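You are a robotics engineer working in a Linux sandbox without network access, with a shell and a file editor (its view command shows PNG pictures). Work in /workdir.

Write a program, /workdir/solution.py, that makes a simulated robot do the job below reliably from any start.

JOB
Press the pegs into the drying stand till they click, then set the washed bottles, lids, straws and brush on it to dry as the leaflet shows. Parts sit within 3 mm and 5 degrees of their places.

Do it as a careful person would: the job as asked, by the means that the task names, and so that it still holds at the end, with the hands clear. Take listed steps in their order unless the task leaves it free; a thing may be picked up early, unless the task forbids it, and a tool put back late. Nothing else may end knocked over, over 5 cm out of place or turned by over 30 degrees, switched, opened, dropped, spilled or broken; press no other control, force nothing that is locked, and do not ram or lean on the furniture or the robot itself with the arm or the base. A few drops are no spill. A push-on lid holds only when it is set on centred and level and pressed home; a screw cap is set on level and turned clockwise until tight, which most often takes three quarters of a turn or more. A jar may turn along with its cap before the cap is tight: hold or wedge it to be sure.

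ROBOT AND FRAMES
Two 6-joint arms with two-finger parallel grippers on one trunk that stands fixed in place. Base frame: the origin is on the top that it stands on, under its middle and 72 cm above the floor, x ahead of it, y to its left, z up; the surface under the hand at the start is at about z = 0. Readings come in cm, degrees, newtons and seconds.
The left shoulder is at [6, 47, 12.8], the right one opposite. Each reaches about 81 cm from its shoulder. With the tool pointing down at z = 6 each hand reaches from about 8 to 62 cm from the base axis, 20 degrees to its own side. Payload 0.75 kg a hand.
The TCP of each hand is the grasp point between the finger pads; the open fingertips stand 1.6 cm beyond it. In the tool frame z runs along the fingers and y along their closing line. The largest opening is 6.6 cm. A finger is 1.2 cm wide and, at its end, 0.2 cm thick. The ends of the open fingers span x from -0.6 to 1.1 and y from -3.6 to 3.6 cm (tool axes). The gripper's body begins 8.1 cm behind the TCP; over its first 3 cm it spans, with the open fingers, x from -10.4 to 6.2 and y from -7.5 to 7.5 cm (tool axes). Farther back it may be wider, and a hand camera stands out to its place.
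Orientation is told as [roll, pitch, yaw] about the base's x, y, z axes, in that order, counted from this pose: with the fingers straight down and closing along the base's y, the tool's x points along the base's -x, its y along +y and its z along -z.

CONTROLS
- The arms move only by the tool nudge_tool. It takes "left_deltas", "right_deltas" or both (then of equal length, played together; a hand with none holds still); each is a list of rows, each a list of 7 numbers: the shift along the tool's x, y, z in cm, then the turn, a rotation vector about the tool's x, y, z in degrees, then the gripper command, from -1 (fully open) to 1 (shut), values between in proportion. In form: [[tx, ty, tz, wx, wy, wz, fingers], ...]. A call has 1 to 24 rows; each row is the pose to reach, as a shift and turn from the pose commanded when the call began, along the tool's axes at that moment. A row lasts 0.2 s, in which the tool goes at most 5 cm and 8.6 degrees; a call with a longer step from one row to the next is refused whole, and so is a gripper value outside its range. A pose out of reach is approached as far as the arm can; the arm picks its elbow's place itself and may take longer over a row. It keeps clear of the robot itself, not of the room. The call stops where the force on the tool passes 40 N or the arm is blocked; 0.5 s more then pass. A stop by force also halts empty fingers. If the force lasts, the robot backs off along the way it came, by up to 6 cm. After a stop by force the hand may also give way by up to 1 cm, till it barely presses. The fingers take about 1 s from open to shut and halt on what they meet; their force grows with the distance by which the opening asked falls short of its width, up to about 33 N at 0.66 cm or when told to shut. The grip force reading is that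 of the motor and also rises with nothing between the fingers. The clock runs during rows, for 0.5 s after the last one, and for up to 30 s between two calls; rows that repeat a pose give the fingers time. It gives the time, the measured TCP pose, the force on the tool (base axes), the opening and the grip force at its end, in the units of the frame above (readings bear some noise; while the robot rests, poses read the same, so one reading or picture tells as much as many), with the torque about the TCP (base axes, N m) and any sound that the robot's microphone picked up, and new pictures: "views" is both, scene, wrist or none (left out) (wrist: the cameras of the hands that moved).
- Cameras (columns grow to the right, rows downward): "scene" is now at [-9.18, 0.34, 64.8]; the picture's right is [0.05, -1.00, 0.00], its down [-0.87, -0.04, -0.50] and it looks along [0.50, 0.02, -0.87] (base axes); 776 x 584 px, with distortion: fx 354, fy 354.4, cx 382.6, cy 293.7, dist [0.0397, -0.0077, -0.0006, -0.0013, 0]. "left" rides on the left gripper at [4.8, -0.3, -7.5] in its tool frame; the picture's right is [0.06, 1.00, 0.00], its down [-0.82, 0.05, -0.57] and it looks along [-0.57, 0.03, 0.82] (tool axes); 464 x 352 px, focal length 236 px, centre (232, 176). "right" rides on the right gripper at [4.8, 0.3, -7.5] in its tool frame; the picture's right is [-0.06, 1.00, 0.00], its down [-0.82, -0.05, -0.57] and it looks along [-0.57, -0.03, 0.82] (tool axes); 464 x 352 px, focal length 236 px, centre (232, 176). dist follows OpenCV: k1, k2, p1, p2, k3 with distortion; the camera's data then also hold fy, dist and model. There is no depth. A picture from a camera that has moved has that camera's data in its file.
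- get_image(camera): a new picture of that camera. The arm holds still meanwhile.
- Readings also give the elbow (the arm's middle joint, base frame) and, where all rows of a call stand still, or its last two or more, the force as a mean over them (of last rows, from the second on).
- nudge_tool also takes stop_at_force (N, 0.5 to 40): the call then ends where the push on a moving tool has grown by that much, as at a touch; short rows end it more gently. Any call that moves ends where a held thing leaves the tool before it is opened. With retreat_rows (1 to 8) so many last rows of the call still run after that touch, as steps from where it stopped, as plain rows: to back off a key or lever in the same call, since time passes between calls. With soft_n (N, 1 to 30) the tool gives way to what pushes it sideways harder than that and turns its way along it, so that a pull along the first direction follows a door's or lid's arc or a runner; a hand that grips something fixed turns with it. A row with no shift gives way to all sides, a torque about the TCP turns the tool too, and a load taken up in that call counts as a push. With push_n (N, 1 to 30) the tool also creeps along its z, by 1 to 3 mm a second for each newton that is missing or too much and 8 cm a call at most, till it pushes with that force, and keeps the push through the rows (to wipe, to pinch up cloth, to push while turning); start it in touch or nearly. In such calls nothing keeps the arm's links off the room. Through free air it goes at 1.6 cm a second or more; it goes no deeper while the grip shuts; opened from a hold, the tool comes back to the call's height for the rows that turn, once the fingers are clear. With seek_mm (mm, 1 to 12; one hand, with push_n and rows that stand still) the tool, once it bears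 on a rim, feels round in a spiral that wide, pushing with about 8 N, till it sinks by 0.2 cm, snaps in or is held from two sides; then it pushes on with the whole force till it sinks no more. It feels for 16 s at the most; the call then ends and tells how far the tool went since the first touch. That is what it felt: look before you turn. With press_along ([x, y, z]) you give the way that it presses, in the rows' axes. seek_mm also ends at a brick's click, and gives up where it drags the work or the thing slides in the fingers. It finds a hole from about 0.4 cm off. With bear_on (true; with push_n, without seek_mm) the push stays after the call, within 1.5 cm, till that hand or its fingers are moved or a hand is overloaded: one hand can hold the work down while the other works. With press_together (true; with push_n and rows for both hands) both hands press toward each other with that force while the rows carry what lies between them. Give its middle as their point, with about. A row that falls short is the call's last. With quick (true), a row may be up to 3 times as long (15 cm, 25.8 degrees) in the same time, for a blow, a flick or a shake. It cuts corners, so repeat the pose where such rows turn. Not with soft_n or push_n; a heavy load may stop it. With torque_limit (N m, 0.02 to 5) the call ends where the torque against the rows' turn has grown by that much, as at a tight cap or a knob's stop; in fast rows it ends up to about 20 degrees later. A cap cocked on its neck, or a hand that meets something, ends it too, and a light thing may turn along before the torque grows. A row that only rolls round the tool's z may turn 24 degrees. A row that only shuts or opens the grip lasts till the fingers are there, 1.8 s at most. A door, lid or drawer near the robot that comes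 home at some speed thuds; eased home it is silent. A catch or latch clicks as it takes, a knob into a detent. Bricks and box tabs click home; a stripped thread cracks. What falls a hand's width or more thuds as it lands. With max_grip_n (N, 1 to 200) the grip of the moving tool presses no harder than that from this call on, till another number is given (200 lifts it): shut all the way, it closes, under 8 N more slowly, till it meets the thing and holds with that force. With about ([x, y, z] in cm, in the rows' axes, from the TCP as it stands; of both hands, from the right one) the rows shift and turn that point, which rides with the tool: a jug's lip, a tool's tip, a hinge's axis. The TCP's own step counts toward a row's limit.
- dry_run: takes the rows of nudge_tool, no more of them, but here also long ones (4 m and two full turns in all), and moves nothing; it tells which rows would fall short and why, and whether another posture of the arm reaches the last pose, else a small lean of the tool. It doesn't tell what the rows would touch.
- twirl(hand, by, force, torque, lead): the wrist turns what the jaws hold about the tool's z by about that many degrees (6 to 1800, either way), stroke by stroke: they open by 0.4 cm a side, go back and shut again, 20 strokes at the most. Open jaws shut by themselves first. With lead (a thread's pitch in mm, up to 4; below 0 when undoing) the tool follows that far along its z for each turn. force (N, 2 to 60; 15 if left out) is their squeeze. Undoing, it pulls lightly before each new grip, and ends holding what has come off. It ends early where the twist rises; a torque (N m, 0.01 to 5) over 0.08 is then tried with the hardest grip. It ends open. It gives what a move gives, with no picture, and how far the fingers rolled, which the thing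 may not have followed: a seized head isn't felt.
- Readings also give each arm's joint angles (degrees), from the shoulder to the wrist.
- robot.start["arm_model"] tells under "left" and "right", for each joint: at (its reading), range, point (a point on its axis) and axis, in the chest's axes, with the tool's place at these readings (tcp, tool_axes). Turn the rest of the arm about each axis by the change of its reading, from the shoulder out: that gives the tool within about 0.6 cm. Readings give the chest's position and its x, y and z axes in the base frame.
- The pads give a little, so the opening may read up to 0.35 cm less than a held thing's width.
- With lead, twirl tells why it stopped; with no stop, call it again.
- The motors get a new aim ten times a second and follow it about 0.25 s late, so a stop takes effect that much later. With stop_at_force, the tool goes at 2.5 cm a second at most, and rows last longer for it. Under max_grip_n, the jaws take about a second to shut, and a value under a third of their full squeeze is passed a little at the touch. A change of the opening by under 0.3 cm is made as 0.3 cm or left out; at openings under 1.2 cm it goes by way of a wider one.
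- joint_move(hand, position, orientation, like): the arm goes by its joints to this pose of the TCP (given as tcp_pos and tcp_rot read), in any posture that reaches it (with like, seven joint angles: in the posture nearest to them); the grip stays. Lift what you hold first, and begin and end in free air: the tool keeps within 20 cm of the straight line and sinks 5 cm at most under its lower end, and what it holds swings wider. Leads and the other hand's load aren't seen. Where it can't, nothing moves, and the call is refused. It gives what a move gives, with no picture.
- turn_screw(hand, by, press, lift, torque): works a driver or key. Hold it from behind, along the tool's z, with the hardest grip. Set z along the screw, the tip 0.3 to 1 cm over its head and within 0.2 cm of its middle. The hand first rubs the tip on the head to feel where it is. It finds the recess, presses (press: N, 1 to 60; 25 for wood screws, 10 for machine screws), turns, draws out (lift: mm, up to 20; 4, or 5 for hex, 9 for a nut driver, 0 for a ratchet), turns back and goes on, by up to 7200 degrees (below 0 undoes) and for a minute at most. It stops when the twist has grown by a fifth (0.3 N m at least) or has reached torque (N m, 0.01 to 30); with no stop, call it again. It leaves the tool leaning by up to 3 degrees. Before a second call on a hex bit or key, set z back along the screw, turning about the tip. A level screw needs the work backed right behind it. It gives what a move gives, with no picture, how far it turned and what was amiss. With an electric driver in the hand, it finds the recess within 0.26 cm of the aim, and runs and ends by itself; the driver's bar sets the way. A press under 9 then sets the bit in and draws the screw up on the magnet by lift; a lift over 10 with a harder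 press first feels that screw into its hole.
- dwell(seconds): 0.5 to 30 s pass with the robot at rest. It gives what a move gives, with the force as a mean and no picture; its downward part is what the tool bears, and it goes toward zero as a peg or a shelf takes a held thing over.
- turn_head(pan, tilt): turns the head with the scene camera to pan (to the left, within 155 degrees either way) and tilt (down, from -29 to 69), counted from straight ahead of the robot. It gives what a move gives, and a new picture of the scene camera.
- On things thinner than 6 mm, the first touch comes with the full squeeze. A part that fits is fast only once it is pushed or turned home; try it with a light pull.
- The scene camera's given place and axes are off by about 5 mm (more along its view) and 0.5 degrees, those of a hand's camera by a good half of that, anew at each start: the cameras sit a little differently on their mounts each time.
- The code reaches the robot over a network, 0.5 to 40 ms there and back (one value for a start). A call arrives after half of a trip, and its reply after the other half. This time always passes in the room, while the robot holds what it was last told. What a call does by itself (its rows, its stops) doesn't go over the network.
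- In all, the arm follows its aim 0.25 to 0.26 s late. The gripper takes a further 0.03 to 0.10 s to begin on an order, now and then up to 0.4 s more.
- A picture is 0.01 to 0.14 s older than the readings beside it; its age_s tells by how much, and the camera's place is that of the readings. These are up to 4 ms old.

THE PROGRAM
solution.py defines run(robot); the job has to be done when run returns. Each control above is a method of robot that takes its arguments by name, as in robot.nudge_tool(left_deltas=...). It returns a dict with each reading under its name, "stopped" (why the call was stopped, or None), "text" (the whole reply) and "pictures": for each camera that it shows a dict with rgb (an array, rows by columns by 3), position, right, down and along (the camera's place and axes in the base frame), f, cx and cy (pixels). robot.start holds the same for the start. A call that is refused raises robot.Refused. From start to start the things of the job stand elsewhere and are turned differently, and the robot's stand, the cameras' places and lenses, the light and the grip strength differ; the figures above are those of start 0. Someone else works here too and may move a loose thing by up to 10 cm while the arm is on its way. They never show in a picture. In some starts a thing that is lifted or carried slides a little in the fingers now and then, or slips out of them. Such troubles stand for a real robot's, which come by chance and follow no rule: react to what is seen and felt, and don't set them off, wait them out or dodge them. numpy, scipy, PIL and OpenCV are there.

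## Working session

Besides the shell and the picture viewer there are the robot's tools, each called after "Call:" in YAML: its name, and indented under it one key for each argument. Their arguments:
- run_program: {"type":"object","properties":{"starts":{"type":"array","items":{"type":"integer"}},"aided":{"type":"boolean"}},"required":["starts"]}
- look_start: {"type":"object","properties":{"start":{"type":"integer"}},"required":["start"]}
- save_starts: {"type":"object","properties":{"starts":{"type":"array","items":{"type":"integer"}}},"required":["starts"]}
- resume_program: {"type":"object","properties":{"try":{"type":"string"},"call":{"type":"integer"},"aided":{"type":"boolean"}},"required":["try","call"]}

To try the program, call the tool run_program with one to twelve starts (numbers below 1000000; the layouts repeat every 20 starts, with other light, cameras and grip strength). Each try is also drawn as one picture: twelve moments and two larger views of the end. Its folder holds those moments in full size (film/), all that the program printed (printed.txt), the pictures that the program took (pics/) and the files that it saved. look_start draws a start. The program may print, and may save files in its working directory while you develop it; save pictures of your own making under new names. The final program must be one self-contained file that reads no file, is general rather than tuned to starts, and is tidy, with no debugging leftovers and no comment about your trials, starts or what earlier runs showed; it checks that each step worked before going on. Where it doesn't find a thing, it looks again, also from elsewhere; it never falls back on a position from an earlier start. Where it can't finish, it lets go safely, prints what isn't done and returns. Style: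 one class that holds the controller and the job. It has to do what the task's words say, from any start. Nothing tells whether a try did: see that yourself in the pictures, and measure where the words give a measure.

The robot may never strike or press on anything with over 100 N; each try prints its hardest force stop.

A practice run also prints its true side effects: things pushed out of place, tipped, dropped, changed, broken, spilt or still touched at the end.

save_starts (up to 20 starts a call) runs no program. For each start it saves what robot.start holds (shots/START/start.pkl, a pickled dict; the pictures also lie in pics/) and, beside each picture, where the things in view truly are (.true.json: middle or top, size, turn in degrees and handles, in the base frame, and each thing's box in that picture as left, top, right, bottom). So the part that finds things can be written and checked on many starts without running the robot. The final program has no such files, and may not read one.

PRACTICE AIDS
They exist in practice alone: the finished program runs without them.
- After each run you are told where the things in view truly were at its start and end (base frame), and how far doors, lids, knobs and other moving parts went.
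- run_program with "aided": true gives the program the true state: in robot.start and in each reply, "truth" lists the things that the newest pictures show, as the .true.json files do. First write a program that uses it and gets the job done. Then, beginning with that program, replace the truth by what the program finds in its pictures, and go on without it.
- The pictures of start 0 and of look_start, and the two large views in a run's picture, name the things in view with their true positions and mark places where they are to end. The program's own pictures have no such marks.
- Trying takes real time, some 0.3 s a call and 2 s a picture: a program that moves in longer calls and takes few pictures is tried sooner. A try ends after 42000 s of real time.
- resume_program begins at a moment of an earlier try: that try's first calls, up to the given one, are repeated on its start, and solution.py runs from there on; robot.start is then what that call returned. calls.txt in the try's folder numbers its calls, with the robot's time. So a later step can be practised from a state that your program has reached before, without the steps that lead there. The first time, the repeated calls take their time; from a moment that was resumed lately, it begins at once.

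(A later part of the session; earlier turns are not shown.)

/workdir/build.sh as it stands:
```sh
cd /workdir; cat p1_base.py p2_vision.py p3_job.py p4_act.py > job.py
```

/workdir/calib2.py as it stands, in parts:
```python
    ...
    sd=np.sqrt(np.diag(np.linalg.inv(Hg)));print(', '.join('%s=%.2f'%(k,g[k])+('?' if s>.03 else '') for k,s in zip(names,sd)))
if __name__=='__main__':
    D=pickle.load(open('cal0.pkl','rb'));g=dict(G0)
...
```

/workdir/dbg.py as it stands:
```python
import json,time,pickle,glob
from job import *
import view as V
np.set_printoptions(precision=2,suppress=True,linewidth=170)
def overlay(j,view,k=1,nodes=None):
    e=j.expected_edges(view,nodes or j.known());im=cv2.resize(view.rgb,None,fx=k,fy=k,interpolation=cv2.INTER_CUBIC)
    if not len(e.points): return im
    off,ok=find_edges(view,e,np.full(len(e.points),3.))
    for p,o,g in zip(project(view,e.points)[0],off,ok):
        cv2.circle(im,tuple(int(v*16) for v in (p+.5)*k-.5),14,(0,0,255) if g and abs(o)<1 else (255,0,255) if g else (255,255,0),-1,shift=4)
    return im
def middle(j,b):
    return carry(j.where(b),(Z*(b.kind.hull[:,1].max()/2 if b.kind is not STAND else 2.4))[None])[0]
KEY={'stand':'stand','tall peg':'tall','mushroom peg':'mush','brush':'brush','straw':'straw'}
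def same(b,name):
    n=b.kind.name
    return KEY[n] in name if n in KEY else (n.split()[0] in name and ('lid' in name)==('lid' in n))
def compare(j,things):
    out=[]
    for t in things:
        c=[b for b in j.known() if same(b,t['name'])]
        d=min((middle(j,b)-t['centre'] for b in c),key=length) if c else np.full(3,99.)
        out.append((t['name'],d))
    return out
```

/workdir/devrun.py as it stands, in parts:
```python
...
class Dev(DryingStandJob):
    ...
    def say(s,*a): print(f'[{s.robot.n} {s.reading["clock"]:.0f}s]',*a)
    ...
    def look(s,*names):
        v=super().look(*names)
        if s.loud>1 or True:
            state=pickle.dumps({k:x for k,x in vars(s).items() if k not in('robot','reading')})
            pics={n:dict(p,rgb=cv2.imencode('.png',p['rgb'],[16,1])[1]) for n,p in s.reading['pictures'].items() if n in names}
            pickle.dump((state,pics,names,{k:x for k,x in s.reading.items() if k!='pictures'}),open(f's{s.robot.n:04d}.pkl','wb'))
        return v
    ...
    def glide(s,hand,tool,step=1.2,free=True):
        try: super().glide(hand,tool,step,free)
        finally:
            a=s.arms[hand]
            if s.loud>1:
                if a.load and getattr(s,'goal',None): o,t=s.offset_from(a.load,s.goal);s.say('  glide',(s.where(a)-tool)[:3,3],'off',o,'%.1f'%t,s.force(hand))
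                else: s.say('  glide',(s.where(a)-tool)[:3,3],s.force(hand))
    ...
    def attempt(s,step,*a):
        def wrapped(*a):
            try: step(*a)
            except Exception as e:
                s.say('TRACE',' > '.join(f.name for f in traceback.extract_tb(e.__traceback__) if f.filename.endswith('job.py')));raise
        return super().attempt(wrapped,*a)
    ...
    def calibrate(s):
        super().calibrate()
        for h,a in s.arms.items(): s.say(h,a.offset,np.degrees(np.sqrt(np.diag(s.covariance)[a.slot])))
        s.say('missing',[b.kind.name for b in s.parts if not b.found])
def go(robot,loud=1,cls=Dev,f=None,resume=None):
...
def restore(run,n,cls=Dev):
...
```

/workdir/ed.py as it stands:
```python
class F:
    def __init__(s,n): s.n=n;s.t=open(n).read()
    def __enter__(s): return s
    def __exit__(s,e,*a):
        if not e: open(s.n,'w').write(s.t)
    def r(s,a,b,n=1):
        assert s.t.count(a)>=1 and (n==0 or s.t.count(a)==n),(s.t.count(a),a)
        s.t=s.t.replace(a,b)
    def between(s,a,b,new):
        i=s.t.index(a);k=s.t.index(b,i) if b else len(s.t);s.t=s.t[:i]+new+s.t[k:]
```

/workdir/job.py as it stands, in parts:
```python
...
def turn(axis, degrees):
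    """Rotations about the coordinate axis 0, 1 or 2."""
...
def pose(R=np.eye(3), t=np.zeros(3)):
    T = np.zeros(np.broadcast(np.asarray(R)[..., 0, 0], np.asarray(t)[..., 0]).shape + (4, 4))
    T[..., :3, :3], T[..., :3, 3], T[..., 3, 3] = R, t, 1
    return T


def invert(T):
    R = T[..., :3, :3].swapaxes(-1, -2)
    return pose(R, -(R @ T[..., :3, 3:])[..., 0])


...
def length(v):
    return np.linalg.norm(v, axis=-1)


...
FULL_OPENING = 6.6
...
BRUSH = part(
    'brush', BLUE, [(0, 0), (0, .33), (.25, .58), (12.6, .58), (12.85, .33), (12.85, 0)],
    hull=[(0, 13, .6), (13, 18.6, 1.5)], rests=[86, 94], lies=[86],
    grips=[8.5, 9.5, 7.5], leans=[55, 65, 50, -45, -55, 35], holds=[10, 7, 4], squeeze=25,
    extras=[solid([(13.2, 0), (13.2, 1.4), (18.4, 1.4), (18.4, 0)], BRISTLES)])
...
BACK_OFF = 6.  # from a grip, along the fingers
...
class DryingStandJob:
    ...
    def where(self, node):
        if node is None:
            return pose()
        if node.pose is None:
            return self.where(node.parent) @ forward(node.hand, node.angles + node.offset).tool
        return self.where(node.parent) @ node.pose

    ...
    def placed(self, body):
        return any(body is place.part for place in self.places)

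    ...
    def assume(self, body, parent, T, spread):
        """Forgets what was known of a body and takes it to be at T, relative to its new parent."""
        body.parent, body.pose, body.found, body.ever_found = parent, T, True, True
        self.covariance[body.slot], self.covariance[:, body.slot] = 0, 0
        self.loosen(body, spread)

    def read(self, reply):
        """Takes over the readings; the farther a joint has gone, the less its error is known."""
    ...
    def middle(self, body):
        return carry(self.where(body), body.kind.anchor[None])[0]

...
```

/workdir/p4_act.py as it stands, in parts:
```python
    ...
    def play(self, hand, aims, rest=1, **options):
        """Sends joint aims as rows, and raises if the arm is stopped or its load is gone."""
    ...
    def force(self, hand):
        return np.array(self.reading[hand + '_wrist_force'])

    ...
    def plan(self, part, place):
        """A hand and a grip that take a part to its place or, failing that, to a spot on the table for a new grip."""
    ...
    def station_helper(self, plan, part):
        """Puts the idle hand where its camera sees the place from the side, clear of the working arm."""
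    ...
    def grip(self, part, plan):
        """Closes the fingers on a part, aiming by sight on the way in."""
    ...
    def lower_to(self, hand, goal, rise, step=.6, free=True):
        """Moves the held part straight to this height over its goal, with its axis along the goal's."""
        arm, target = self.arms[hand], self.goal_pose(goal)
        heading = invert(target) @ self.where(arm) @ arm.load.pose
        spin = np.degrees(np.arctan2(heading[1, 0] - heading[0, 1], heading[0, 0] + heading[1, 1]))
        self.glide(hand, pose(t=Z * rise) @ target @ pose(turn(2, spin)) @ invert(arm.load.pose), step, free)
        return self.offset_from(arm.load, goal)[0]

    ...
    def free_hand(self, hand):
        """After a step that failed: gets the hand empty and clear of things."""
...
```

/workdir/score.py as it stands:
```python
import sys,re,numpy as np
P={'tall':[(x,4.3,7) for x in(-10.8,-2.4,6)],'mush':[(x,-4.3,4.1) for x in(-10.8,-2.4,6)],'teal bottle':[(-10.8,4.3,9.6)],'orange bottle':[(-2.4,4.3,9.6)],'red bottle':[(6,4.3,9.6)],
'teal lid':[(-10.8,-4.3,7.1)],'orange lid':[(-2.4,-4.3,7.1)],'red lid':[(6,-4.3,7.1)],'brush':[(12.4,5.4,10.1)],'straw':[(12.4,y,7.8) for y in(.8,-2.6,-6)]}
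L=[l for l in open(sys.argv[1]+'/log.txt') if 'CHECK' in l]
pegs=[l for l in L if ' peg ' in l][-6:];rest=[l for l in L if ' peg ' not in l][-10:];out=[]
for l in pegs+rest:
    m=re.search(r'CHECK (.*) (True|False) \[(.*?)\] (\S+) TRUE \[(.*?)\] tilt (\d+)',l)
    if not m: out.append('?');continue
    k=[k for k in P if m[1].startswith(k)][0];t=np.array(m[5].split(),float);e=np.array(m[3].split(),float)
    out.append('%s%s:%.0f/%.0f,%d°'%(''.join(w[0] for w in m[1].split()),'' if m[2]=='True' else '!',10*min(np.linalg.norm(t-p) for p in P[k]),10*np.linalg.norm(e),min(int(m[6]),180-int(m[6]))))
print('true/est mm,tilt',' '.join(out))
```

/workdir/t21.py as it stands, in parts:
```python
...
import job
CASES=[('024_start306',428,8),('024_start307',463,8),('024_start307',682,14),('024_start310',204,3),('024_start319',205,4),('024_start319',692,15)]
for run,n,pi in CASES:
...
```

```bash
cd /workdir && python3 - <<'E'
from ed import F
with F('p4_act.py') as f:
    f.r("        part.misses = 0\n","")
    f.r("        arm.load, arm.held_width = part, arm.opening\n","        arm.load, arm.held_width, part.misses = part, arm.opening, 0\n")
E
sh build.sh; ls runs/024_start319/s069* runs/024_start319/s070*; cat > t22.py <<'E'
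from devrun import *
class Stop(Exception): pass
class Off(Dev):
    def follow(s,hand,path,step,free=True): s.arms[hand].angles=np.array(path[-1]);print('  moved',hand,np.array(path).round().tolist())
    def set_fingers(s,hand,o,squeeze=200): s.arms[hand].opening=o
    def set_aim(s,hand,aim): raise Stop
    def relax(s,hand): pass
    def inspect(s,*a): raise Stop
if __name__=='__main__':
  CASES=[('024_start306',428,8),('024_start307',463,8),('024_start307',682,14),('024_start310',204,3),('024_start319',205,4),('024_start319',700,15)]
  for run,n,pi in CASES:
    j,v=restore(run,n,Off);j.loud=0
    place=j.places[pi];kind=place.kind
    part=min((p for p in j.parts if p.kind is kind and p.found and not j.placed(p)),key=lambda p:abs(j.where(p)[2,2])+.1*j.middle(p)[2])
    print(run,kind.name,j.middle(part))
    try: plan=j.plan(part,place);j.station_helper(plan,part);j.grip(part,plan)
    except (Stop,RuntimeError) as e: print(repr(e))
  for run,n in (('024_start306',596),('024_start309',637)):
    j,v=restore(run,n,Off);j.loud=0;t=time.time()
    try: j.free_hand('right')
    except (Stop,RuntimeError) as e: print(repr(e),time.time()-t,j.middle(j.arms['right'].load),j.where(j.arms['right'].load)[:3,2])
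E
python3 t22.py
```

```text
runs/024_start319/s0690.pkl
runs/024_start319/s0698.pkl
runs/024_start319/s0700.pkl
runs/024_start319/s0704.pkl
runs/024_start319/s0707.pkl
runs/024_start319/s0709.pkl
024_start306 teal bottle [48.51 16.7   2.69]
[428 944s] PLAN teal bottle left cost 25.4 h 7.5 lean 90 at [48.51 16.7   2.69] q [  46.   52.   50.  -28.   96. -160.] [  47.   44.   59.   -2.   77. -162.] [50.04  3.51  2.56] 9.8s
  moved left [[51.0, 28.0, 56.0, -15.0, 95.0, 87.0], [51.0, 32.0, 53.0, -15.0, 97.0, 54.0], [51.0, 32.0, 53.0, -15.0, 97.0, 54.0], [51.0, 32.0, 53.0, -16.0, 97.0, 54.0], [51.0, 32.0, 53.0, -16.0, 97.0, 52.0], [49.0, 57.0, 29.0, -29.0, 111.0, -165.0], [49.0, 57.0, 29.0, -29.0, 111.0, -165.0]]
Stop()
024_start307 teal bottle [26.47  5.08  3.35]
[463 1041s] PLAN teal bottle left cost 14.0 h 5.0 lean 90 at [26.47  5.08  3.35] q [ 75.  20. 105. -38.  48.   5.] [ 81.   4. 125.   0.  49.  -8.] [11.   20.98  2.56] 14.8s
  moved left [[58.0, 16.0, 73.0, 2.0, 88.0, -61.0], [79.0, 9.0, 96.0, -31.0, 67.0, -5.0], [79.0, 14.0, 104.0, -34.0, 57.0, 3.0]]
Stop()
024_start307 straw [29.46 19.63  0.51]
[682 1558s] PLAN straw left cost 14.6 h 7.0 lean 90 at [29.46 19.63  0.51] q [ 49.  14. 115.  -0.  50.  46.] [ 78.   1. 133.  -0.  44. -11.] [12.   26.95  0.42] 4.6s
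  moved left [[49.0, 7.0, 110.0, -1.0, 61.0, 46.0]]
Stop()
024_start310 mushroom peg [25.8  11.99  2.02]
[204 447s] PLAN mushroom peg left cost 15.7 h 5.7 lean 75 at [25.8  11.99  2.02] q [ 78.  23. 103. -35.  59.   7.] [ 74.   4. 127.   3.  54.  11.] [10.48 24.64  0.82] 4.9s
  moved left [[52.0, 3.0, 89.0, 4.0, 85.0, -69.0], [82.0, 13.0, 92.0, -30.0, 78.0, -1.0], [82.0, 18.0, 99.0, -32.0, 68.0, 5.0]]
Stop()
024_start319 mushroom peg [ 20.56 -31.11   1.7 ]
RuntimeError('there is no way to grip the mushroom peg')
024_start319 straw [27.24 24.31  0.86]
[700 1621s] PLAN straw left cost 13.4 h 7.0 lean 90 at [27.24 24.31  0.86] q [ 46.   5. 127.   1.  47.  78.] [ 82.  -8. 145.   0.  42. -11.] [ 9.   31.95  0.42] 4.1s
  moved right [[92.0, 11.0, 104.0, -60.0, 76.0, 120.0], [90.0, 10.0, 104.0, -58.0, 76.0, 114.0], [87.0, 9.0, 103.0, -57.0, 77.0, 109.0], [86.0, 9.0, 103.0, -56.0, 77.0, 106.0], [50.0, -2.0, 104.0, -31.0, 87.0, 34.0], [-10.0, -20.0, 105.0, 10.0, 103.0, -85.0], [-21.0, -23.0, 105.0, 17.0, 106.0, -106.0], [-21.0, -23.0, 105.0, 17.0, 106.0, -106.0]]
  moved left [[65.0, 2.0, 96.0, 13.0, 50.0, -28.0], [46.0, -9.0, 102.0, 1.0, 86.0, 78.0], [46.0, -2.0, 122.0, 1.0, 59.0, 78.0]]
Stop()
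  moved right [[31.0, 16.0, 103.0, 59.0, 75.0, 62.0], [30.0, 16.0, 103.0, 60.0, 75.0, 60.0], [30.0, 15.0, 103.0, 60.0, 75.0, 56.0], [44.0, -8.0, 133.0, 20.0, 71.0, -96.0], [44.0, -8.0, 133.0, 20.0, 71.0, -96.0], [57.0, -4.0, 137.0, 26.0, 68.0, -141.0], [57.0, -4.0, 137.0, 26.0, 68.0, -141.0]]
Stop() 0.6630263328552246 [  8.   -26.     5.05] [1.   0.   0.07]
  moved right [[29.0, 18.0, 99.0, 56.0, 81.0, 65.0], [45.0, -16.0, 115.0, -2.0, 91.0, 111.0], [47.0, -18.0, 116.0, -5.0, 92.0, 113.0], [62.0, -29.0, 123.0, -24.0, 100.0, 93.0], [73.0, -29.0, 125.0, -26.0, 91.0, 104.0], [110.0, -29.0, 133.0, -25.0, 66.0, 142.0], [110.0, -29.0, 133.0, -25.0, 66.0, 142.0], [103.0, 10.0, 119.0, -24.0, 76.0, 145.0], [103.0, 10.0, 119.0, -24.0, 76.0, 145.0]]
Stop() 0.7427940368652344 [  9.   -20.     5.05] [-0.86  0.5   0.07]
```

```bash
cd /workdir && cat > brushtest.py <<'E'
from devrun import *
class BrushTest(Dev):
    variant=0
    def lean(s,part):
        s.look('scene');T=s.robot.truth
        b=[t for t in T if 'brush' in t['name'] and same(part,t['name'])];st=[x for x in T if 'stand base' in x['name']]
        if not b or not st: return 'none'
        rel=(np.array(b[0]['centre'])-st[0]['centre']+2.4*Z)@turn(2,st[0]['yaw'])-[12.4,5.4,10.1]
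        w=turn(2,st[0]['yaw'])@rel;R=s.where(s.arms[s.h])[:3,:3];y=R[:,1]*[1,1,0];y/=length(y)
        return '%d(%.0f,%.0f|%.0f)'%(b[0]['tilt'],10*w@np.cross(y,Z),10*w@y,10*rel[2])
    def set_free(s,hand,goal):
        if goal.kind is not BRUSH: return super().set_free(hand,goal)
        arm=s.arms[hand];part=arm.load;s.h=hand;v=s.variant;log=[s.lean(part),'f%.0f'%s.force(hand)[2]]
        lean=np.degrees(np.arctan2(part.pose[0,2],-part.pose[2,2]))
        if v==2: s.lower_to(hand,goal,-.45,step=.25,free=False);log+=['f%.0f'%s.force(hand)[2]]
        if length(s.force(hand))>7: s.relax(hand)
        w=arm.opening;arm.load=None
        s.assume(part,s.stand,invert(s.where(s.stand))@s.where(part),[.15,.15,.2,1.5,1.5,1])
        if v==3:
            s.play(hand,arm.aim[None],rest=3,max_grip_n=2);log+=[s.lean(part),'w%.2f'%arm.opening]
        if v in(1,2,3):
            s.set_fingers(hand,w+.35);s.read(s.robot.dwell(seconds=1.5));log+=[s.lean(part),'w%.2f'%arm.opening]
        s.set_fingers(hand,min(w+part.kind.spare,FULL_OPENING))
        if v: s.read(s.robot.dwell(seconds=1.));log+=[s.lean(part)]
        s.glide(hand,s.where(arm)@pose(t=-Z*BACK_OFF));arm.close=False
        log+=['out',s.lean(part)];s.read(s.robot.dwell(seconds=3.));log+=[s.lean(part)]
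        o,t=s.inspect(hand,part,goal)
        s.say('RELEASE v%d %s lean %.0f'%(v,hand,lean),*log,'est %.1f'%t)
    def sits(s,*a): return False
    def run(s):
        s.calibrate();place=s.places[12]
        for i in range(12):
            s.variant=i%4;s.tried=[];s.attempt(s.fill,place)
E
cat > solution.py <<'E'
import sys; sys.path.insert(0,'/workdir')
import devrun,brushtest
def run(robot): devrun.go(robot,2,cls=brushtest.BrushTest)
E
df -h /workdir | tail -1; nproc
```

```text
/dev/vda        252G   21G   61G  25% /
2
```

Call:
run_program:
  starts: [306,309,307,212,218,304]
  aided: true

```text
start 306: the program ran to its end; ended at 957 s after 491 calls; force stops 0; side effects: none; picture: runs/025_start306/film.png
truly, at the start (base frame, cm): drying stand base middle [24.4, -0.3, 2.4], turned -81.0 degrees; teal open bottle middle [39.6, 23.3, 7.4], turned 0.0 degrees; teal bottle lid middle [31.8, 31.5, 2.1], turned 0.0 degrees; thick straw middle [19.9, 31.5, 1.8], turned 0.0 degrees; orange open bottle middle [39.6, 39.7, 7.4], turned 0.0 degrees; orange bottle lid middle [31.8, 23.3, 2.1], turned 0.0 degrees; thick straw middle [23.1, 31.5, 1.8], turned 0.0 degrees; red open bottle middle [39.6, 31.5, 7.4], turned 0.0 degrees; red bottle lid middle [31.8, 39.7, 2.1], turned 0.0 degrees; thick straw middle [26.3, 31.5, 1.8], turned 0.0 degrees; small brush middle [22.2, -30.8, 2.5], turned 88.0 degrees; tall peg middle [38.6, -23.7, 6.6], turned -1.0 degrees; mushroom peg middle [30.1, -23.6, 3.7], turned -1.0 degrees; tall peg middle [38.5, -31.2, 6.6], turned -1.0 degrees; mushroom peg middle [30.0, -31.1, 3.7], turned -1.0 degrees; tall peg middle [38.4, -38.7, 6.6], turned -1.0 degrees
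truly, at the end (base frame, cm): drying stand base middle [24.4, -0.3, 2.4], turned -81.0 degrees; teal open bottle middle [39.6, 23.3, 7.4], turned 0.0 degrees; teal bottle lid middle [31.8, 31.5, 2.1], turned 0.0 degrees; thick straw middle [19.9, 31.5, 1.8], turned 0.0 degrees; orange open bottle middle [39.6, 39.7, 7.4], turned 0.0 degrees; orange bottle lid middle [31.8, 23.3, 2.1], turned 0.0 degrees; thick straw middle [23.1, 31.5, 1.8], turned 0.0 degrees; red open bottle middle [39.6, 31.5, 7.4], turned 0.0 degrees; red bottle lid middle [31.8, 39.7, 2.1], turned 0.0 degrees; thick straw middle [26.3, 31.5, 1.8], turned 0.0 degrees; small brush middle [31.6, -11.8, 10.1], turned 127.0 degrees; tall peg middle [38.5, -23.7, 6.6], turned -1.0 degrees; mushroom peg middle [30.0, -23.6, 3.7], turned -1.0 degrees; tall peg middle [38.5, -31.2, 6.6], turned -1.0 degrees; mushroom peg middle [30.0, -31.1, 3.7], turned -1.0 degrees; tall peg middle [38.4, -38.7, 6.6], turned -1.0 degrees
[491 957s] RELEASE v3 right lean -55 0(0,1|0) f7 0(1,2|0) w1.12 0(0,1|0) w1.43 0(0,1|0) out 0(0,1|0) 0(0,1|0) est 0.2
[491 957s] END real 1123s

start 309: the program ran to its end; ended at 928 s after 481 calls; force stops 0; side effects: none; picture: runs/025_start309/film.png
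truly, at the start (base frame, cm): drying stand base middle [26.5, -0.7, 2.4], turned -90.0 degrees; teal open bottle middle [39.6, 23.3, 7.4], turned 0.0 degrees; teal bottle lid middle [31.8, 31.5, 2.1], turned 0.0 degrees; thick straw middle [19.9, 31.5, 1.8], turned 0.0 degrees; orange open bottle middle [39.6, 39.7, 7.4], turned 0.0 degrees; orange bottle lid middle [31.8, 23.3, 2.1], turned 0.0 degrees; thick straw middle [23.1, 31.5, 1.8], turned 0.0 degrees; red open bottle middle [39.6, 31.5, 7.4], turned 0.0 degrees; red bottle lid middle [31.8, 39.7, 2.1], turned 0.0 degrees; thick straw middle [26.3, 31.5, 1.8], turned 0.0 degrees; small brush middle [22.3, -33.1, 2.5], turned 82.0 degrees; tall peg middle [39.4, -27.7, 6.6], turned -7.0 degrees; mushroom peg middle [31.0, -26.7, 3.7], turned -7.0 degrees; tall peg middle [38.5, -35.1, 6.6], turned -7.0 degrees; mushroom peg middle [30.1, -34.1, 3.7], turned -7.0 degrees; tall peg middle [37.6, -42.6, 6.6], turned -7.0 degrees
truly, at the end (base frame, cm): drying stand base middle [26.5, -0.7, 2.4], turned -90.0 degrees; teal open bottle middle [39.6, 23.3, 7.4], turned 0.0 degrees; teal bottle lid middle [31.8, 31.5, 2.1], turned 0.0 degrees; thick straw middle [19.9, 31.5, 1.8], turned 0.0 degrees; orange open bottle middle [39.6, 39.7, 7.4], turned 0.0 degrees; orange bottle lid middle [31.8, 23.3, 2.1], turned 0.0 degrees; thick straw middle [23.1, 31.5, 1.8], turned 0.0 degrees; red open bottle middle [39.6, 31.5, 7.4], turned 0.0 degrees; red bottle lid middle [31.8, 39.7, 2.1], turned 0.0 degrees; thick straw middle [26.3, 31.5, 1.8], turned 0.0 degrees; small brush middle [31.5, -13.0, 10.1], turned -146.0 degrees; tall peg middle [39.4, -27.7, 6.6], turned -7.0 degrees; mushroom peg middle [31.0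, -26.7, 3.7], turned -7.0 degrees; tall peg middle [38.5, -35.1, 6.6], turned -7.0 degrees; mushroom peg middle [30.1, -34.1, 3.7], turned -7.0 degrees; tall peg middle [37.6, -42.6, 6.6], turned -7.0 degrees
[481 928s] RELEASE v3 right lean -56 1(1,1|0) f7 1(1,1|0) w1.12 3(-4,-0|0) w1.43 3(-4,-0|0) out 3(-4,-0|0) 3(-4,-0|0) est 2.6
[481 928s] END real 1092s

start 307: the program ran to its end; ended at 924 s after 483 calls; force stops 0; side effects: none; picture: runs/025_start307/film.png
truly, at the start (base frame, cm): drying stand base middle [26.5, 1.0, 2.4], turned -94.0 degrees; teal open bottle middle [39.7, 28.1, 7.4], turned 1.0 degrees; teal bottle lid middle [31.7, 36.1, 2.1], turned 1.0 degrees; thick straw middle [19.8, 35.9, 1.8], turned 1.0 degrees; orange open bottle middle [39.3, 44.5, 7.4], turned 1.0 degrees; orange bottle lid middle [31.9, 27.9, 2.1], turned 1.0 degrees; thick straw middle [23.0, 35.9, 1.8], turned 1.0 degrees; red open bottle middle [39.5, 36.3, 7.4], turned 1.0 degrees; red bottle lid middle [31.5, 44.3, 2.1], turned 1.0 degrees; thick straw middle [26.2, 36.0, 1.8], turned 1.0 degrees; small brush middle [20.4, -35.7, 2.5], turned 96.0 degrees; tall peg middle [35.6, -26.3, 6.6], turned 7.0 degrees; mushroom peg middle [27.2, -27.4, 3.7], turned 7.0 degrees; tall peg middle [36.6, -33.8, 6.6], turned 7.0 degrees; mushroom peg middle [28.1, -34.8, 3.7], turned 7.0 degrees; mushroom peg middle [29.1, -42.3, 3.7], turned 7.0 degrees
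truly, at the end (base frame, cm): drying stand base middle [26.5, 1.0, 2.4], turned -94.0 degrees; teal open bottle middle [39.7, 28.1, 7.4], turned 1.0 degrees; teal bottle lid middle [31.7, 36.1, 2.1], turned 1.0 degrees; thick straw middle [19.8, 35.9, 1.8], turned 1.0 degrees; orange open bottle middle [39.3, 44.5, 7.4], turned 1.0 degrees; orange bottle lid middle [31.9, 27.9, 2.1], turned 1.0 degrees; thick straw middle [23.0, 35.9, 1.8], turned 1.0 degrees; red open bottle middle [39.5, 36.3, 7.4], turned 1.0 degrees; red bottle lid middle [31.5, 44.3, 2.1], turned 1.0 degrees; thick straw middle [26.2, 36.0, 1.8], turned 1.0 degrees; small brush middle [31.1, -11.7, 10.1], turned -142.0 degrees; tall peg middle [35.6, -26.3, 6.6], turned 7.0 degrees; mushroom peg middle [27.2, -27.4, 3.7], turned 7.0 degrees; tall peg middle [36.6, -33.8, 6.6], turned 7.0 degrees; mushroom peg middle [28.1, -34.8, 3.7], turned 7.0 degrees; tall peg middle [37.5, -41.2, 6.6], turned 7.0 degrees
[483 924s] RELEASE v3 right lean -54 0(0,-0|0) f6 0(1,-1|0) w1.12 1(1,1|0) w1.41 0(-0,-1|0) out 0(1,1|0) 0(0,-0|0) est 0.5
[483 924s] END real 1109s

start 212: the program ran to its end; ended at 924 s after 481 calls; force stops 0; side effects: none; picture: runs/025_start212/film.png
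truly, at the start (base frame, cm): drying stand base middle [25.7, 0.3, 2.4], turned -90.0 degrees; teal open bottle middle [39.2, 28.4, 7.4], turned 0.0 degrees; teal bottle lid middle [31.4, 36.5, 2.1], turned 0.0 degrees; thick straw middle [19.5, 36.5, 1.8], turned 0.0 degrees; orange open bottle middle [39.2, 44.8, 7.4], turned 0.0 degrees; orange bottle lid middle [31.4, 28.3, 2.1], turned 0.0 degrees; thick straw middle [22.7, 36.5, 1.8], turned 0.0 degrees; red open bottle middle [39.2, 36.6, 7.4], turned 0.0 degrees; red bottle lid middle [31.4, 44.7, 2.1], turned 0.0 degrees; thick straw middle [25.9, 36.5, 1.8], turned 0.0 degrees; small brush middle [19.5, -36.1, 2.5], turned 106.0 degrees; tall peg middle [33.0, -24.3, 6.6], turned 17.0 degrees; mushroom peg middle [24.9, -26.8, 3.7], turned 17.0 degrees; tall peg middle [35.2, -31.5, 6.6], turned 17.0 degrees; mushroom peg middle [27.0, -33.9, 3.7], turned 17.0 degrees; tall peg middle [37.4, -38.6, 6.6], turned 17.0 degrees
truly, at the end (base frame, cm): drying stand base middle [25.7, 0.2, 2.4], turned -90.0 degrees; teal open bottle middle [39.2, 28.4, 7.4], turned 0.0 degrees; teal bottle lid middle [31.4, 36.5, 2.1], turned 0.0 degrees; thick straw middle [19.5, 36.5, 1.8], turned 0.0 degrees; orange open bottle middle [39.2, 44.8, 7.4], turned 0.0 degrees; orange bottle lid middle [31.4, 28.3, 2.1], turned 0.0 degrees; thick straw middle [22.7, 36.5, 1.8], turned 0.0 degrees; red open bottle middle [39.2, 36.6, 7.4], turned 0.0 degrees; red bottle lid middle [31.4, 44.7, 2.1], turned 0.0 degrees; thick straw middle [25.9, 36.5, 1.8], turned 0.0 degrees; small brush middle [31.1, -12.2, 10.1], turned 20.0 degrees; tall peg middle [33.0, -24.3, 6.6], turned 17.0 degrees; mushroom peg middle [24.9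, -26.8, 3.7], turned 17.0 degrees; tall peg middle [35.2, -31.5, 6.6], turned 17.0 degrees; mushroom peg middle [27.0, -33.9, 3.7], turned 17.0 degrees; tall peg middle [37.4, -38.6, 6.6], turned 17.0 degrees
[481 924s] RELEASE v3 right lean -56 1(0,-0|0) f6 1(-0,-1|0) w1.15 0(0,-0|0) w1.44 0(0,-0|0) out 0(0,-0|0) 0(0,-0|0) est 0.2
[481 924s] END real 1112s

start 218: the program ran to its end; ended at 946 s after 483 calls; force stops 0; side effects: none; picture: runs/025_start218/film.png
truly, at the start (base frame, cm): drying stand base middle [25.5, 2.6, 2.4], turned -90.0 degrees; teal open bottle middle [40.1, 25.4, 7.4], turned 3.0 degrees; teal bottle lid middle [31.9, 33.2, 2.1], turned 3.0 degrees; thick straw middle [20.0, 32.5, 1.8], turned 3.0 degrees; orange open bottle middle [39.2, 41.8, 7.4], turned 3.0 degrees; orange bottle lid middle [32.3, 25.0, 2.1], turned 3.0 degrees; thick straw middle [23.2, 32.7, 1.8], turned 3.0 degrees; red open bottle middle [39.6, 33.6, 7.4], turned 3.0 degrees; red bottle lid middle [31.4, 41.4, 2.1], turned 3.0 degrees; thick straw middle [26.4, 32.9, 1.8], turned 3.0 degrees; small brush middle [20.6, -31.5, 2.5], turned 86.0 degrees; tall peg middle [37.1, -24.9, 6.6], turned -2.0 degrees; mushroom peg middle [28.7, -24.5, 3.7], turned -2.0 degrees; tall peg middle [36.8, -32.4, 6.6], turned -2.0 degrees; mushroom peg middle [28.3, -32.0, 3.7], turned -2.0 degrees; tall peg middle [36.5, -39.9, 6.6], turned -2.0 degrees
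truly, at the end (base frame, cm): drying stand base middle [25.4, 2.6, 2.4], turned -90.0 degrees; teal open bottle middle [40.1, 25.4, 7.4], turned 3.0 degrees; teal bottle lid middle [31.9, 33.2, 2.1], turned 3.0 degrees; thick straw middle [20.0, 32.5, 1.8], turned 3.0 degrees; orange open bottle middle [39.2, 41.8, 7.4], turned 3.0 degrees; orange bottle lid middle [32.3, 25.0, 2.1], turned 3.0 degrees; thick straw middle [23.2, 32.7, 1.8], turned 3.0 degrees; red open bottle middle [39.6, 33.6, 7.4], turned 3.0 degrees; red bottle lid middle [31.4, 41.4, 2.1], turned 3.0 degrees; thick straw middle [26.4, 32.9, 1.8], turned 3.0 degrees; small brush middle [30.9, -9.7, 10.1], turned -59.0 degrees; tall peg middle [37.1, -24.9, 6.6], turned -2.0 degrees; mushroom peg middle [28.6, -24.5, 3.7], turned -2.0 degrees; tall peg middle [36.8, -32.4, 6.6], turned -2.0 degrees; mushroom peg middle [28.3, -32.0, 3.7], turned -2.0 degrees; tall peg middle [36.5, -39.9, 6.6], turned -2.0 degrees
[483 946s] RELEASE v3 right lean -55 0(1,1|0) f6 0(1,1|0) w1.11 0(1,1|0) w1.41 0(1,1|0) out 0(1,1|0) 0(1,1|0) est 0.4
[483 946s] END real 1147s

start 304: the program ran to its end; ended at 937 s after 484 calls; force stops 0; side effects: none; picture: runs/025_start304/film.png
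truly, at the start (base frame, cm): drying stand base middle [25.5, -1.5, 2.4], turned -88.0 degrees; teal open bottle middle [39.6, 23.3, 7.4], turned 0.0 degrees; teal bottle lid middle [31.8, 31.5, 2.1], turned 0.0 degrees; thick straw middle [19.9, 31.5, 1.8], turned 0.0 degrees; orange open bottle middle [39.6, 39.7, 7.4], turned 0.0 degrees; orange bottle lid middle [31.8, 23.3, 2.1], turned 0.0 degrees; thick straw middle [23.1, 31.5, 1.8], turned 0.0 degrees; red open bottle middle [39.6, 31.5, 7.4], turned 0.0 degrees; red bottle lid middle [31.8, 39.7, 2.1], turned 0.0 degrees; thick straw middle [26.3, 31.5, 1.8], turned 0.0 degrees; small brush middle [21.2, -34.2, 2.5], turned 86.0 degrees; tall peg middle [37.9, -27.9, 6.6], turned -3.0 degrees; mushroom peg middle [29.4, -27.4, 3.7], turned -3.0 degrees; tall peg middle [37.5, -35.3, 6.6], turned -3.0 degrees; mushroom peg middle [29.0, -34.9, 3.7], turned -3.0 degrees; tall peg middle [37.1, -42.8, 6.6], turned -3.0 degrees
truly, at the end (base frame, cm): drying stand base middle [25.5, -1.5, 2.4], turned -88.0 degrees; teal open bottle middle [39.6, 23.3, 7.4], turned 0.0 degrees; teal bottle lid middle [31.8, 31.5, 2.1], turned 0.0 degrees; thick straw middle [19.9, 31.5, 1.8], turned 0.0 degrees; orange open bottle middle [39.6, 39.7, 7.4], turned 0.0 degrees; orange bottle lid middle [31.8, 23.3, 2.1], turned 0.0 degrees; thick straw middle [23.1, 31.5, 1.8], turned 0.0 degrees; red open bottle middle [39.6, 31.5, 7.4], turned 0.0 degrees; red bottle lid middle [31.8, 39.7, 2.1], turned 0.0 degrees; thick straw middle [26.3, 31.5, 1.8], turned 0.0 degrees; small brush middle [31.3, -13.8, 10.1], turned -143.0 degrees; tall peg middle [37.9, -27.9, 6.6], turned -3.0 degrees; mushroom peg middle [29.4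, -27.4, 3.7], turned -3.0 degrees; tall peg middle [37.5, -35.3, 6.6], turned -3.0 degrees; mushroom peg middle [29.0, -34.9, 3.7], turned -3.0 degrees; tall peg middle [37.0, -42.8, 6.6], turned -3.0 degrees
[484 937s] RELEASE v3 right lean -55 0(-0,-0|0) f5 1(-0,-0|0) w1.12 0(0,-1|0) w1.42 0(0,-1|0) out 0(0,-1|0) 0(0,-1|0) est 0.6
[484 937s] END real 1122s
```

```bash
cd /workdir && for v in 0 1 2 3; do grep -h "RELEASE v$v" runs/025_*/log.txt | cut -d' ' -f4-; done; grep -E "Setback|Again|Error" runs/025_*/log.txt | head
```

```text
v0 right lean -55 0(1,-1|0) f8 out 0(0,-1|0) 1(1,0|0) est 0.5
v0 right lean -55 0(0,-0|0) f6 out 3(-3,-2|0) 3(-3,-2|0) est 2.5
v0 right lean -64 0(-0,1|0) f5 out 0(-0,1|0) 0(-0,1|0) est 0.5
v0 right lean -55 0(1,-0|0) f6 out 0(1,-0|0) 0(1,-0|0) est 0.4
v0 right lean -56 0(1,-1|0) f8 out 1(1,-0|0) 1(1,-0|0) est 0.8
v0 right lean -65 0(-0,-0|0) f5 out 1(1,0|0) 0(-0,-0|0) est 0.4
v0 right lean -55 1(-1,0|0) f6 out 0(0,0|0) 0(0,0|0) est 0.3
v0 right lean -54 0(-0,-0|0) f5 out 3(1,3|0) 3(1,3|0) est 2.1
v0 right lean -64 0(-0,-1|0) f5 out 3(-3,-4|0) 3(-3,-4|0) est 2.9
v0 right lean -55 1(-0,3|0) f4 out 1(-1,2|0) 0(1,1|0) est 0.6
v0 right lean -55 1(-0,-0|0) f7 out 1(-1,3|0) 1(-1,3|0) est 0.9
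v0 right lean -64 0(1,1|0) f6 out 0(1,1|0) 0(1,1|0) est 0.7
v0 right lean -55 0(1,-0|0) f8 out 0(1,-2|0) 0(1,-2|0) est 0.5
v0 right lean -55 1(1,-2|0) f9 out 3(2,-4|0) 3(2,-4|0) est 2.7
v0 right lean -68 0(-1,-1|0) f7 out 0(-0,-1|0) 0(-0,-1|0) est 0.3
v0 right lean -55 0(-1,-1|0) f6 out 0(1,-1|0) 0(1,-1|0) est 0.3
v0 right lean -56 0(-0,1|0) f5 out 0(1,0|0) 0(1,0|0) est 0.7
v1 right lean -55 0(1,1|0) f6 0(1,1|0) w1.37 0(1,1|0) out 0(1,1|0) 0(1,1|0) est 0.6
v1 right lean -54 0(-1,-1|0) f4 0(-1,-1|0) w1.44 0(-1,-1|0) out 0(-1,-1|0) 0(-1,-1|0) est 0.3
v1 right lean -55 0(0,-0|0) f6 0(-0,1|0) w1.44 0(-0,1|0) out 0(-0,1|0) 0(-0,1|0) est 0.4
v1 right lean -55 0(-0,-1|0) f6 1(-1,-1|0) w1.45 1(-1,-1|0) out 1(-1,-1|0) 1(-1,-1|0) est 0.2
v1 right lean -55 0(-1,1|0) f6 0(0,0|0) w1.40 0(0,0|0) out 0(0,0|0) 0(0,0|0) est 0.2
v1 right lean -55 0(1,-1|0) f7 0(1,-1|0) w1.30 0(1,-0|0) out 0(1,-0|0) 0(1,-0|0) est 0.6
v1 right lean -55 0(0,2|0) f6 2(-3,1|0) w1.38 2(-3,1|0) out 2(-3,1|0) 2(-3,1|0) est 1.5
v1 right lean -55 1(0,1|0) f8 0(-0,-0|0) w1.46 1(-0,-2|0) out 1(-0,-2|0) 1(-0,-2|0) est 1.7
v1 right lean -55 1(1,0|0) f6 2(3,0|0) w1.47 3(3,-1|0) out 3(3,-1|0) 3(3,-1|0) est 2.1
v1 right lean -55 0(1,0|0) f7 2(-1,1|0) w1.34 2(-1,1|0) out 2(-1,1|0) 2(-1,1|0) est 1.7
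v1 right lean -55 0(0,1|0) f6 0(0,1|0) w1.36 0(0,1|0) out 0(0,1|0) 0(0,1|0) est 0.4
v1 right lean -57 0(0,2|0) f5 0(0,2|0) w1.36 0(0,2|0) out 0(0,2|0) 0(0,2|0) est 0.2
v1 right lean -55 0(1,1|0) f6 0(0,-0|0) w1.37 0(0,-0|0) out 0(0,-0|0) 0(0,-0|0) est 0.3
v1 right lean -56 1(1,-2|0) f7 1(-2,0|0) w1.41 1(-2,0|0) out 1(-2,0|0) 1(-2,0|0) est 0.9
v1 right lean -55 0(-0,1|0) f6 0(-0,1|0) w1.43 1(-0,1|0) out 0(-0,1|0) 0(1,-1|0) est 0.5
v1 right lean -55 0(1,-1|0) f6 2(3,0|0) w1.30 3(4,-2|0) out 3(4,-2|0) 3(4,-2|0) est 2.4
v1 right lean -57 0(-0,1|0) f4 0(0,1|0) w1.30 0(0,1|0) out 0(0,1|0) 0(0,1|0) est 0.2
v1 right lean -56 0(-0,1|0) f6 0(-0,1|0) w1.45 0(-0,1|0) out 0(-0,1|0) 0(-0,1|0) est 0.6
v2 right lean -56 1(-1,-0|0) f6 f8 0(-1,-2|0) w1.44 2(1,2|0) out 2(1,2|0) 2(1,2|0) est 1.7
v2 right lean -56 1(-1,-1|0) f6 f10 1(1,-1|0) w1.37 1(-1,-0|0) out 1(-1,-0|0) 1(-1,-0|0) est 0.8
v2 right lean -56 0(1,-0|0) f6 f13 2(-3,-1|0) w1.33 2(-3,-1|0) out 2(-3,-1|0) 2(-3,-1|0) est 1.7
v2 right lean -55 0(1,-1|0) f7 f9 1(2,-1|0) w1.45 1(2,-1|0) out 1(2,-1|0) 1(2,-1|0) est 1.2
v2 right lean -55 1(0,0|0) f6 f8 0(1,-1|0) w1.24 0(1,-1|0) out 0(1,-1|0) 0(1,-1|0) est 0.2
v2 right lean -55 0(0,0|0) f7 f10 2(3,0|0) w1.33 2(3,0|0) out 2(3,0|0) 2(3,0|0) est 2.3
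v2 right lean -55 0(-1,0|0) f5 f7 1(1,1|0) w1.46 1(-1,0|0) out 1(-1,0|0) 1(-1,0|0) est 0.3
v2 right lean -55 1(-0,-0|0) f6 f8 1(-1,-1|0) w1.47 0(-0,-0|0) out 0(-0,-0|0) 0(-0,-0|0) est 0.2
v2 right lean -55 1(-0,1|0) f5 f9 0(0,0|0) w1.47 0(0,0|0) out 0(0,0|0) 0(0,0|0) est 0.3
v2 right lean -56 0(-0,-0|0) f3 f12 0(1,0|0) w1.31 0(1,-0|0) out 0(1,-0|0) 0(1,-0|0) est 0.4
v2 right lean -55 0(0,1|0) f7 f9 2(-3,2|0) w1.31 2(-3,2|0) out 2(-3,2|0) 2(-3,2|0) est 1.8
v2 right lean -56 0(-1,0|0) f7 f10 0(-0,-0|0) w1.34 1(-1,-1|0) out 0(-1,-1|0) 0(-1,-1|0) est 0.2
v2 right lean -54 1(1,-0|0) f5 f10 0(1,-1|0) w1.39 0(1,-1|0) out 0(1,-1|0) 0(1,-1|0) est 0.3
v2 right lean -56 0(0,-0|0) f5 f9 2(2,-1|0) w1.46 2(2,-1|0) out 2(2,-1|0) 2(2,-1|0) est 1.9
v2 right lean -55 1(0,1|0) f7 f7 0(0,-0|0) w1.43 0(0,-0|0) out 0(0,-0|0) 0(0,-0|0) est 0.2
v2 right lean -54 0(-0,1|0) f5 f8 0(-1,1|0) w1.36 0(-1,1|0) out 0(-1,1|0) 0(-1,1|0) est 0.6
v2 right lean -56 0(-0,-0|0) f4 f6 3(-2,2|0) w1.36 3(-1,4|0) out 3(-1,4|0) 3(-1,4|0) est 2.2
v2 right lean -57 0(-0,1|0) f4 f7 0(1,0|0) w1.36 0(1,0|0) out 0(1,0|0) 0(1,0|0) est 0.9
v3 right lean -55 1(-1,-0|0) f6 1(-1,-0|0) w1.15 1(-1,-0|0) w1.44 1(-1,-0|0) out 0(-1,-1|0) 0(-0,-0|0) est 0.6
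v3 right lean -55 0(1,-1|0) f5 0(1,-1|0) w1.11 2(-2,1|0) w1.41 2(-2,1|0) out 2(-2,1|0) 2(-2,1|0) est 2.1
v3 right lean -56 1(0,-0|0) f6 1(-0,-1|0) w1.15 0(0,-0|0) w1.44 0(0,-0|0) out 0(0,-0|0) 0(0,-0|0) est 0.2
v3 right lean -55 1(-1,-1|0) f6 1(-1,-1|0) w1.08 1(-1,-1|0) w1.38 0(0,0|0) out 1(-1,-1|0) 1(-1,-1|0) est 0.3
v3 right lean -55 0(1,-1|0) f5 0(1,-1|0) w1.08 1(1,-0|0) w1.38 1(1,-0|0) out 1(1,-0|0) 1(1,-0|0) est 0.7
v3 right lean -55 0(1,1|0) f6 0(1,1|0) w1.11 0(1,1|0) w1.41 0(1,1|0) out 0(1,1|0) 0(1,1|0) est 0.4
v3 right lean -55 1(0,0|0) f7 1(0,0|0) w1.14 3(-4,1|0) w1.44 3(-4,1|0) out 3(-4,1|0) 3(-4,1|0) est 2.4
v3 right lean -55 1(-0,-0|0) f5 1(1,0|0) w1.15 0(0,-1|0) w1.44 0(0,-1|0) out 1(-1,-1|0) 1(-0,-2|0) est 0.2
v3 right lean -55 0(-0,-0|0) f5 1(-0,-0|0) w1.12 0(0,-1|0) w1.42 0(0,-1|0) out 0(0,-1|0) 0(0,-1|0) est 0.6
v3 right lean -55 0(1,1|0) f7 1(1,1|0) w1.16 0(-1,0|0) w1.45 0(-1,0|0) out 0(-1,0|0) 0(-1,0|0) est 0.3
v3 right lean -55 0(-1,2|0) f7 0(-1,1|0) w1.10 0(-1,1|0) w1.41 0(-1,1|0) out 0(-1,1|0) 0(-1,1|0) est 0.4
v3 right lean -55 0(0,1|0) f7 0(1,2|0) w1.12 0(0,1|0) w1.43 0(0,1|0) out 0(0,1|0) 0(0,1|0) est 0.2
v3 right lean -54 1(-1,1|0) f5 1(-1,-0|0) w1.13 1(2,0|0) w1.43 1(2,1|0) out 1(2,1|0) 1(2,1|0) est 1.6
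v3 right lean -55 1(0,2|0) f6 1(0,2|0) w1.13 1(-2,1|0) w1.44 1(-2,1|0) out 1(-2,1|0) 1(-2,1|0) est 0.8
v3 right lean -54 0(0,-0|0) f6 0(1,-1|0) w1.12 1(1,1|0) w1.41 0(-0,-1|0) out 0(1,1|0) 0(0,-0|0) est 0.5
v3 right lean -56 0(-0,2|0) f5 0(-0,2|0) w1.12 0(-0,1|0) w1.43 0(-0,1|0) out 0(-0,1|0) 0(-0,1|0) est 0.6
v3 right lean -55 0(-0,1|0) f5 0(1,1|0) w1.15 1(-2,0|0) w1.35 1(-2,0|0) out 1(-2,0|0) 1(-2,0|0) est 1.1
v3 right lean -56 1(1,1|0) f7 1(1,1|0) w1.12 3(-4,-0|0) w1.43 3(-4,-0|0) out 3(-4,-0|0) 3(-4,-0|0) est 2.6
```

```bash
cd /workdir && grep -h "FREE straw\|CHECK straw True" runs/023_*/log.txt runs/024_*/log.txt | sed -E 's/.*(FREE|CHECK).*\] ([0-9.]+) .*/\1 \2/' | sort | uniq -c | tr '\n' ';'; python3 - <<'E'
from ed import F
with F('p4_act.py') as f:
    f.r('''        if place.guides:  # a tube leaves only the lean free, and that is not worth many goes
            mouth = offset + self.where(part)[:3, 2] * np.sign(self.where(part)[2, 2]) * place.entry
            return length(mouth[:2]) < .5 and abs(offset[2]) < .5 and tilt < 1.7 + 5 * leeway + .6 * max(place.goes - 2, 0)
''','''        if place.guides:  # a tube leaves only the lean free; after many goes more of it has to do
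            mouth = offset + self.where(part)[:3, 2] * np.sign(self.where(part)[2, 2]) * place.entry
            sway = np.radians(tilt) * part.kind.hull.max() - .15 * max(place.goes - 5, 0)
            return length(mouth[:2]) < .5 and abs(offset[2]) < .5 and sway < .43 + 1.5 * leeway
''')
with F('dropper.py') as f:
    f.r("s.reseat=[12,14] if s.seed%2 else []","s.reseat=[14] if s.seed%2 else []")
E
sh build.sh; cat > solution.py <<'E'
import sys; sys.path.insert(0,'/workdir')
import devrun,dropper
def run(robot): devrun.go(robot,2,cls=dropper.Dropper)
E
cat > rep2.sh <<'E'
#!/bin/sh
for d in runs/$1*; do echo "== $d"; grep -E "DROP|ADOPT|RESEAT|TRACE|Setback|Again|FOLLOW|Not done|Error|TEXT|END|missing \['" $d/log.txt | grep -v "snap\|^\[3[0-9] .*ADOPT\|thud" | cut -c1-${W:-170} | awk '{k=$0; sub(/^ *\[[0-9 s]*\]/,"",k); if (c[k]++<2 || k~/slipped/) print}' | grep -v "FOLLOW.*XXXX"; python3 score.py $d; done
E
rm -rf runs/025_*/s0*.pkl runs/025_*/pics
```

```text
      1 CHECK 0.0;      7 CHECK 0.1;      5 CHECK 0.2;     12 CHECK 0.3;     14 CHECK 0.4;      8 CHECK 0.5;      3 CHECK 0.6;      1 CHECK 0.7;      3 CHECK 0.8;      1 CHECK 0.9;      1 CHECK 1.1;      1 CHECK 1.3;      3 FREE 0.1;      8 FREE 0.2;      7 FREE 0.3;      5 FREE 0.4;      7 FREE 0.5;      4 FREE 0.6;      5 FREE 0.7;      1 FREE 0.8;      1 FREE 0.9;      1 FREE 1.0;      1 FREE 1.1;      1 FREE 1.3;
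```

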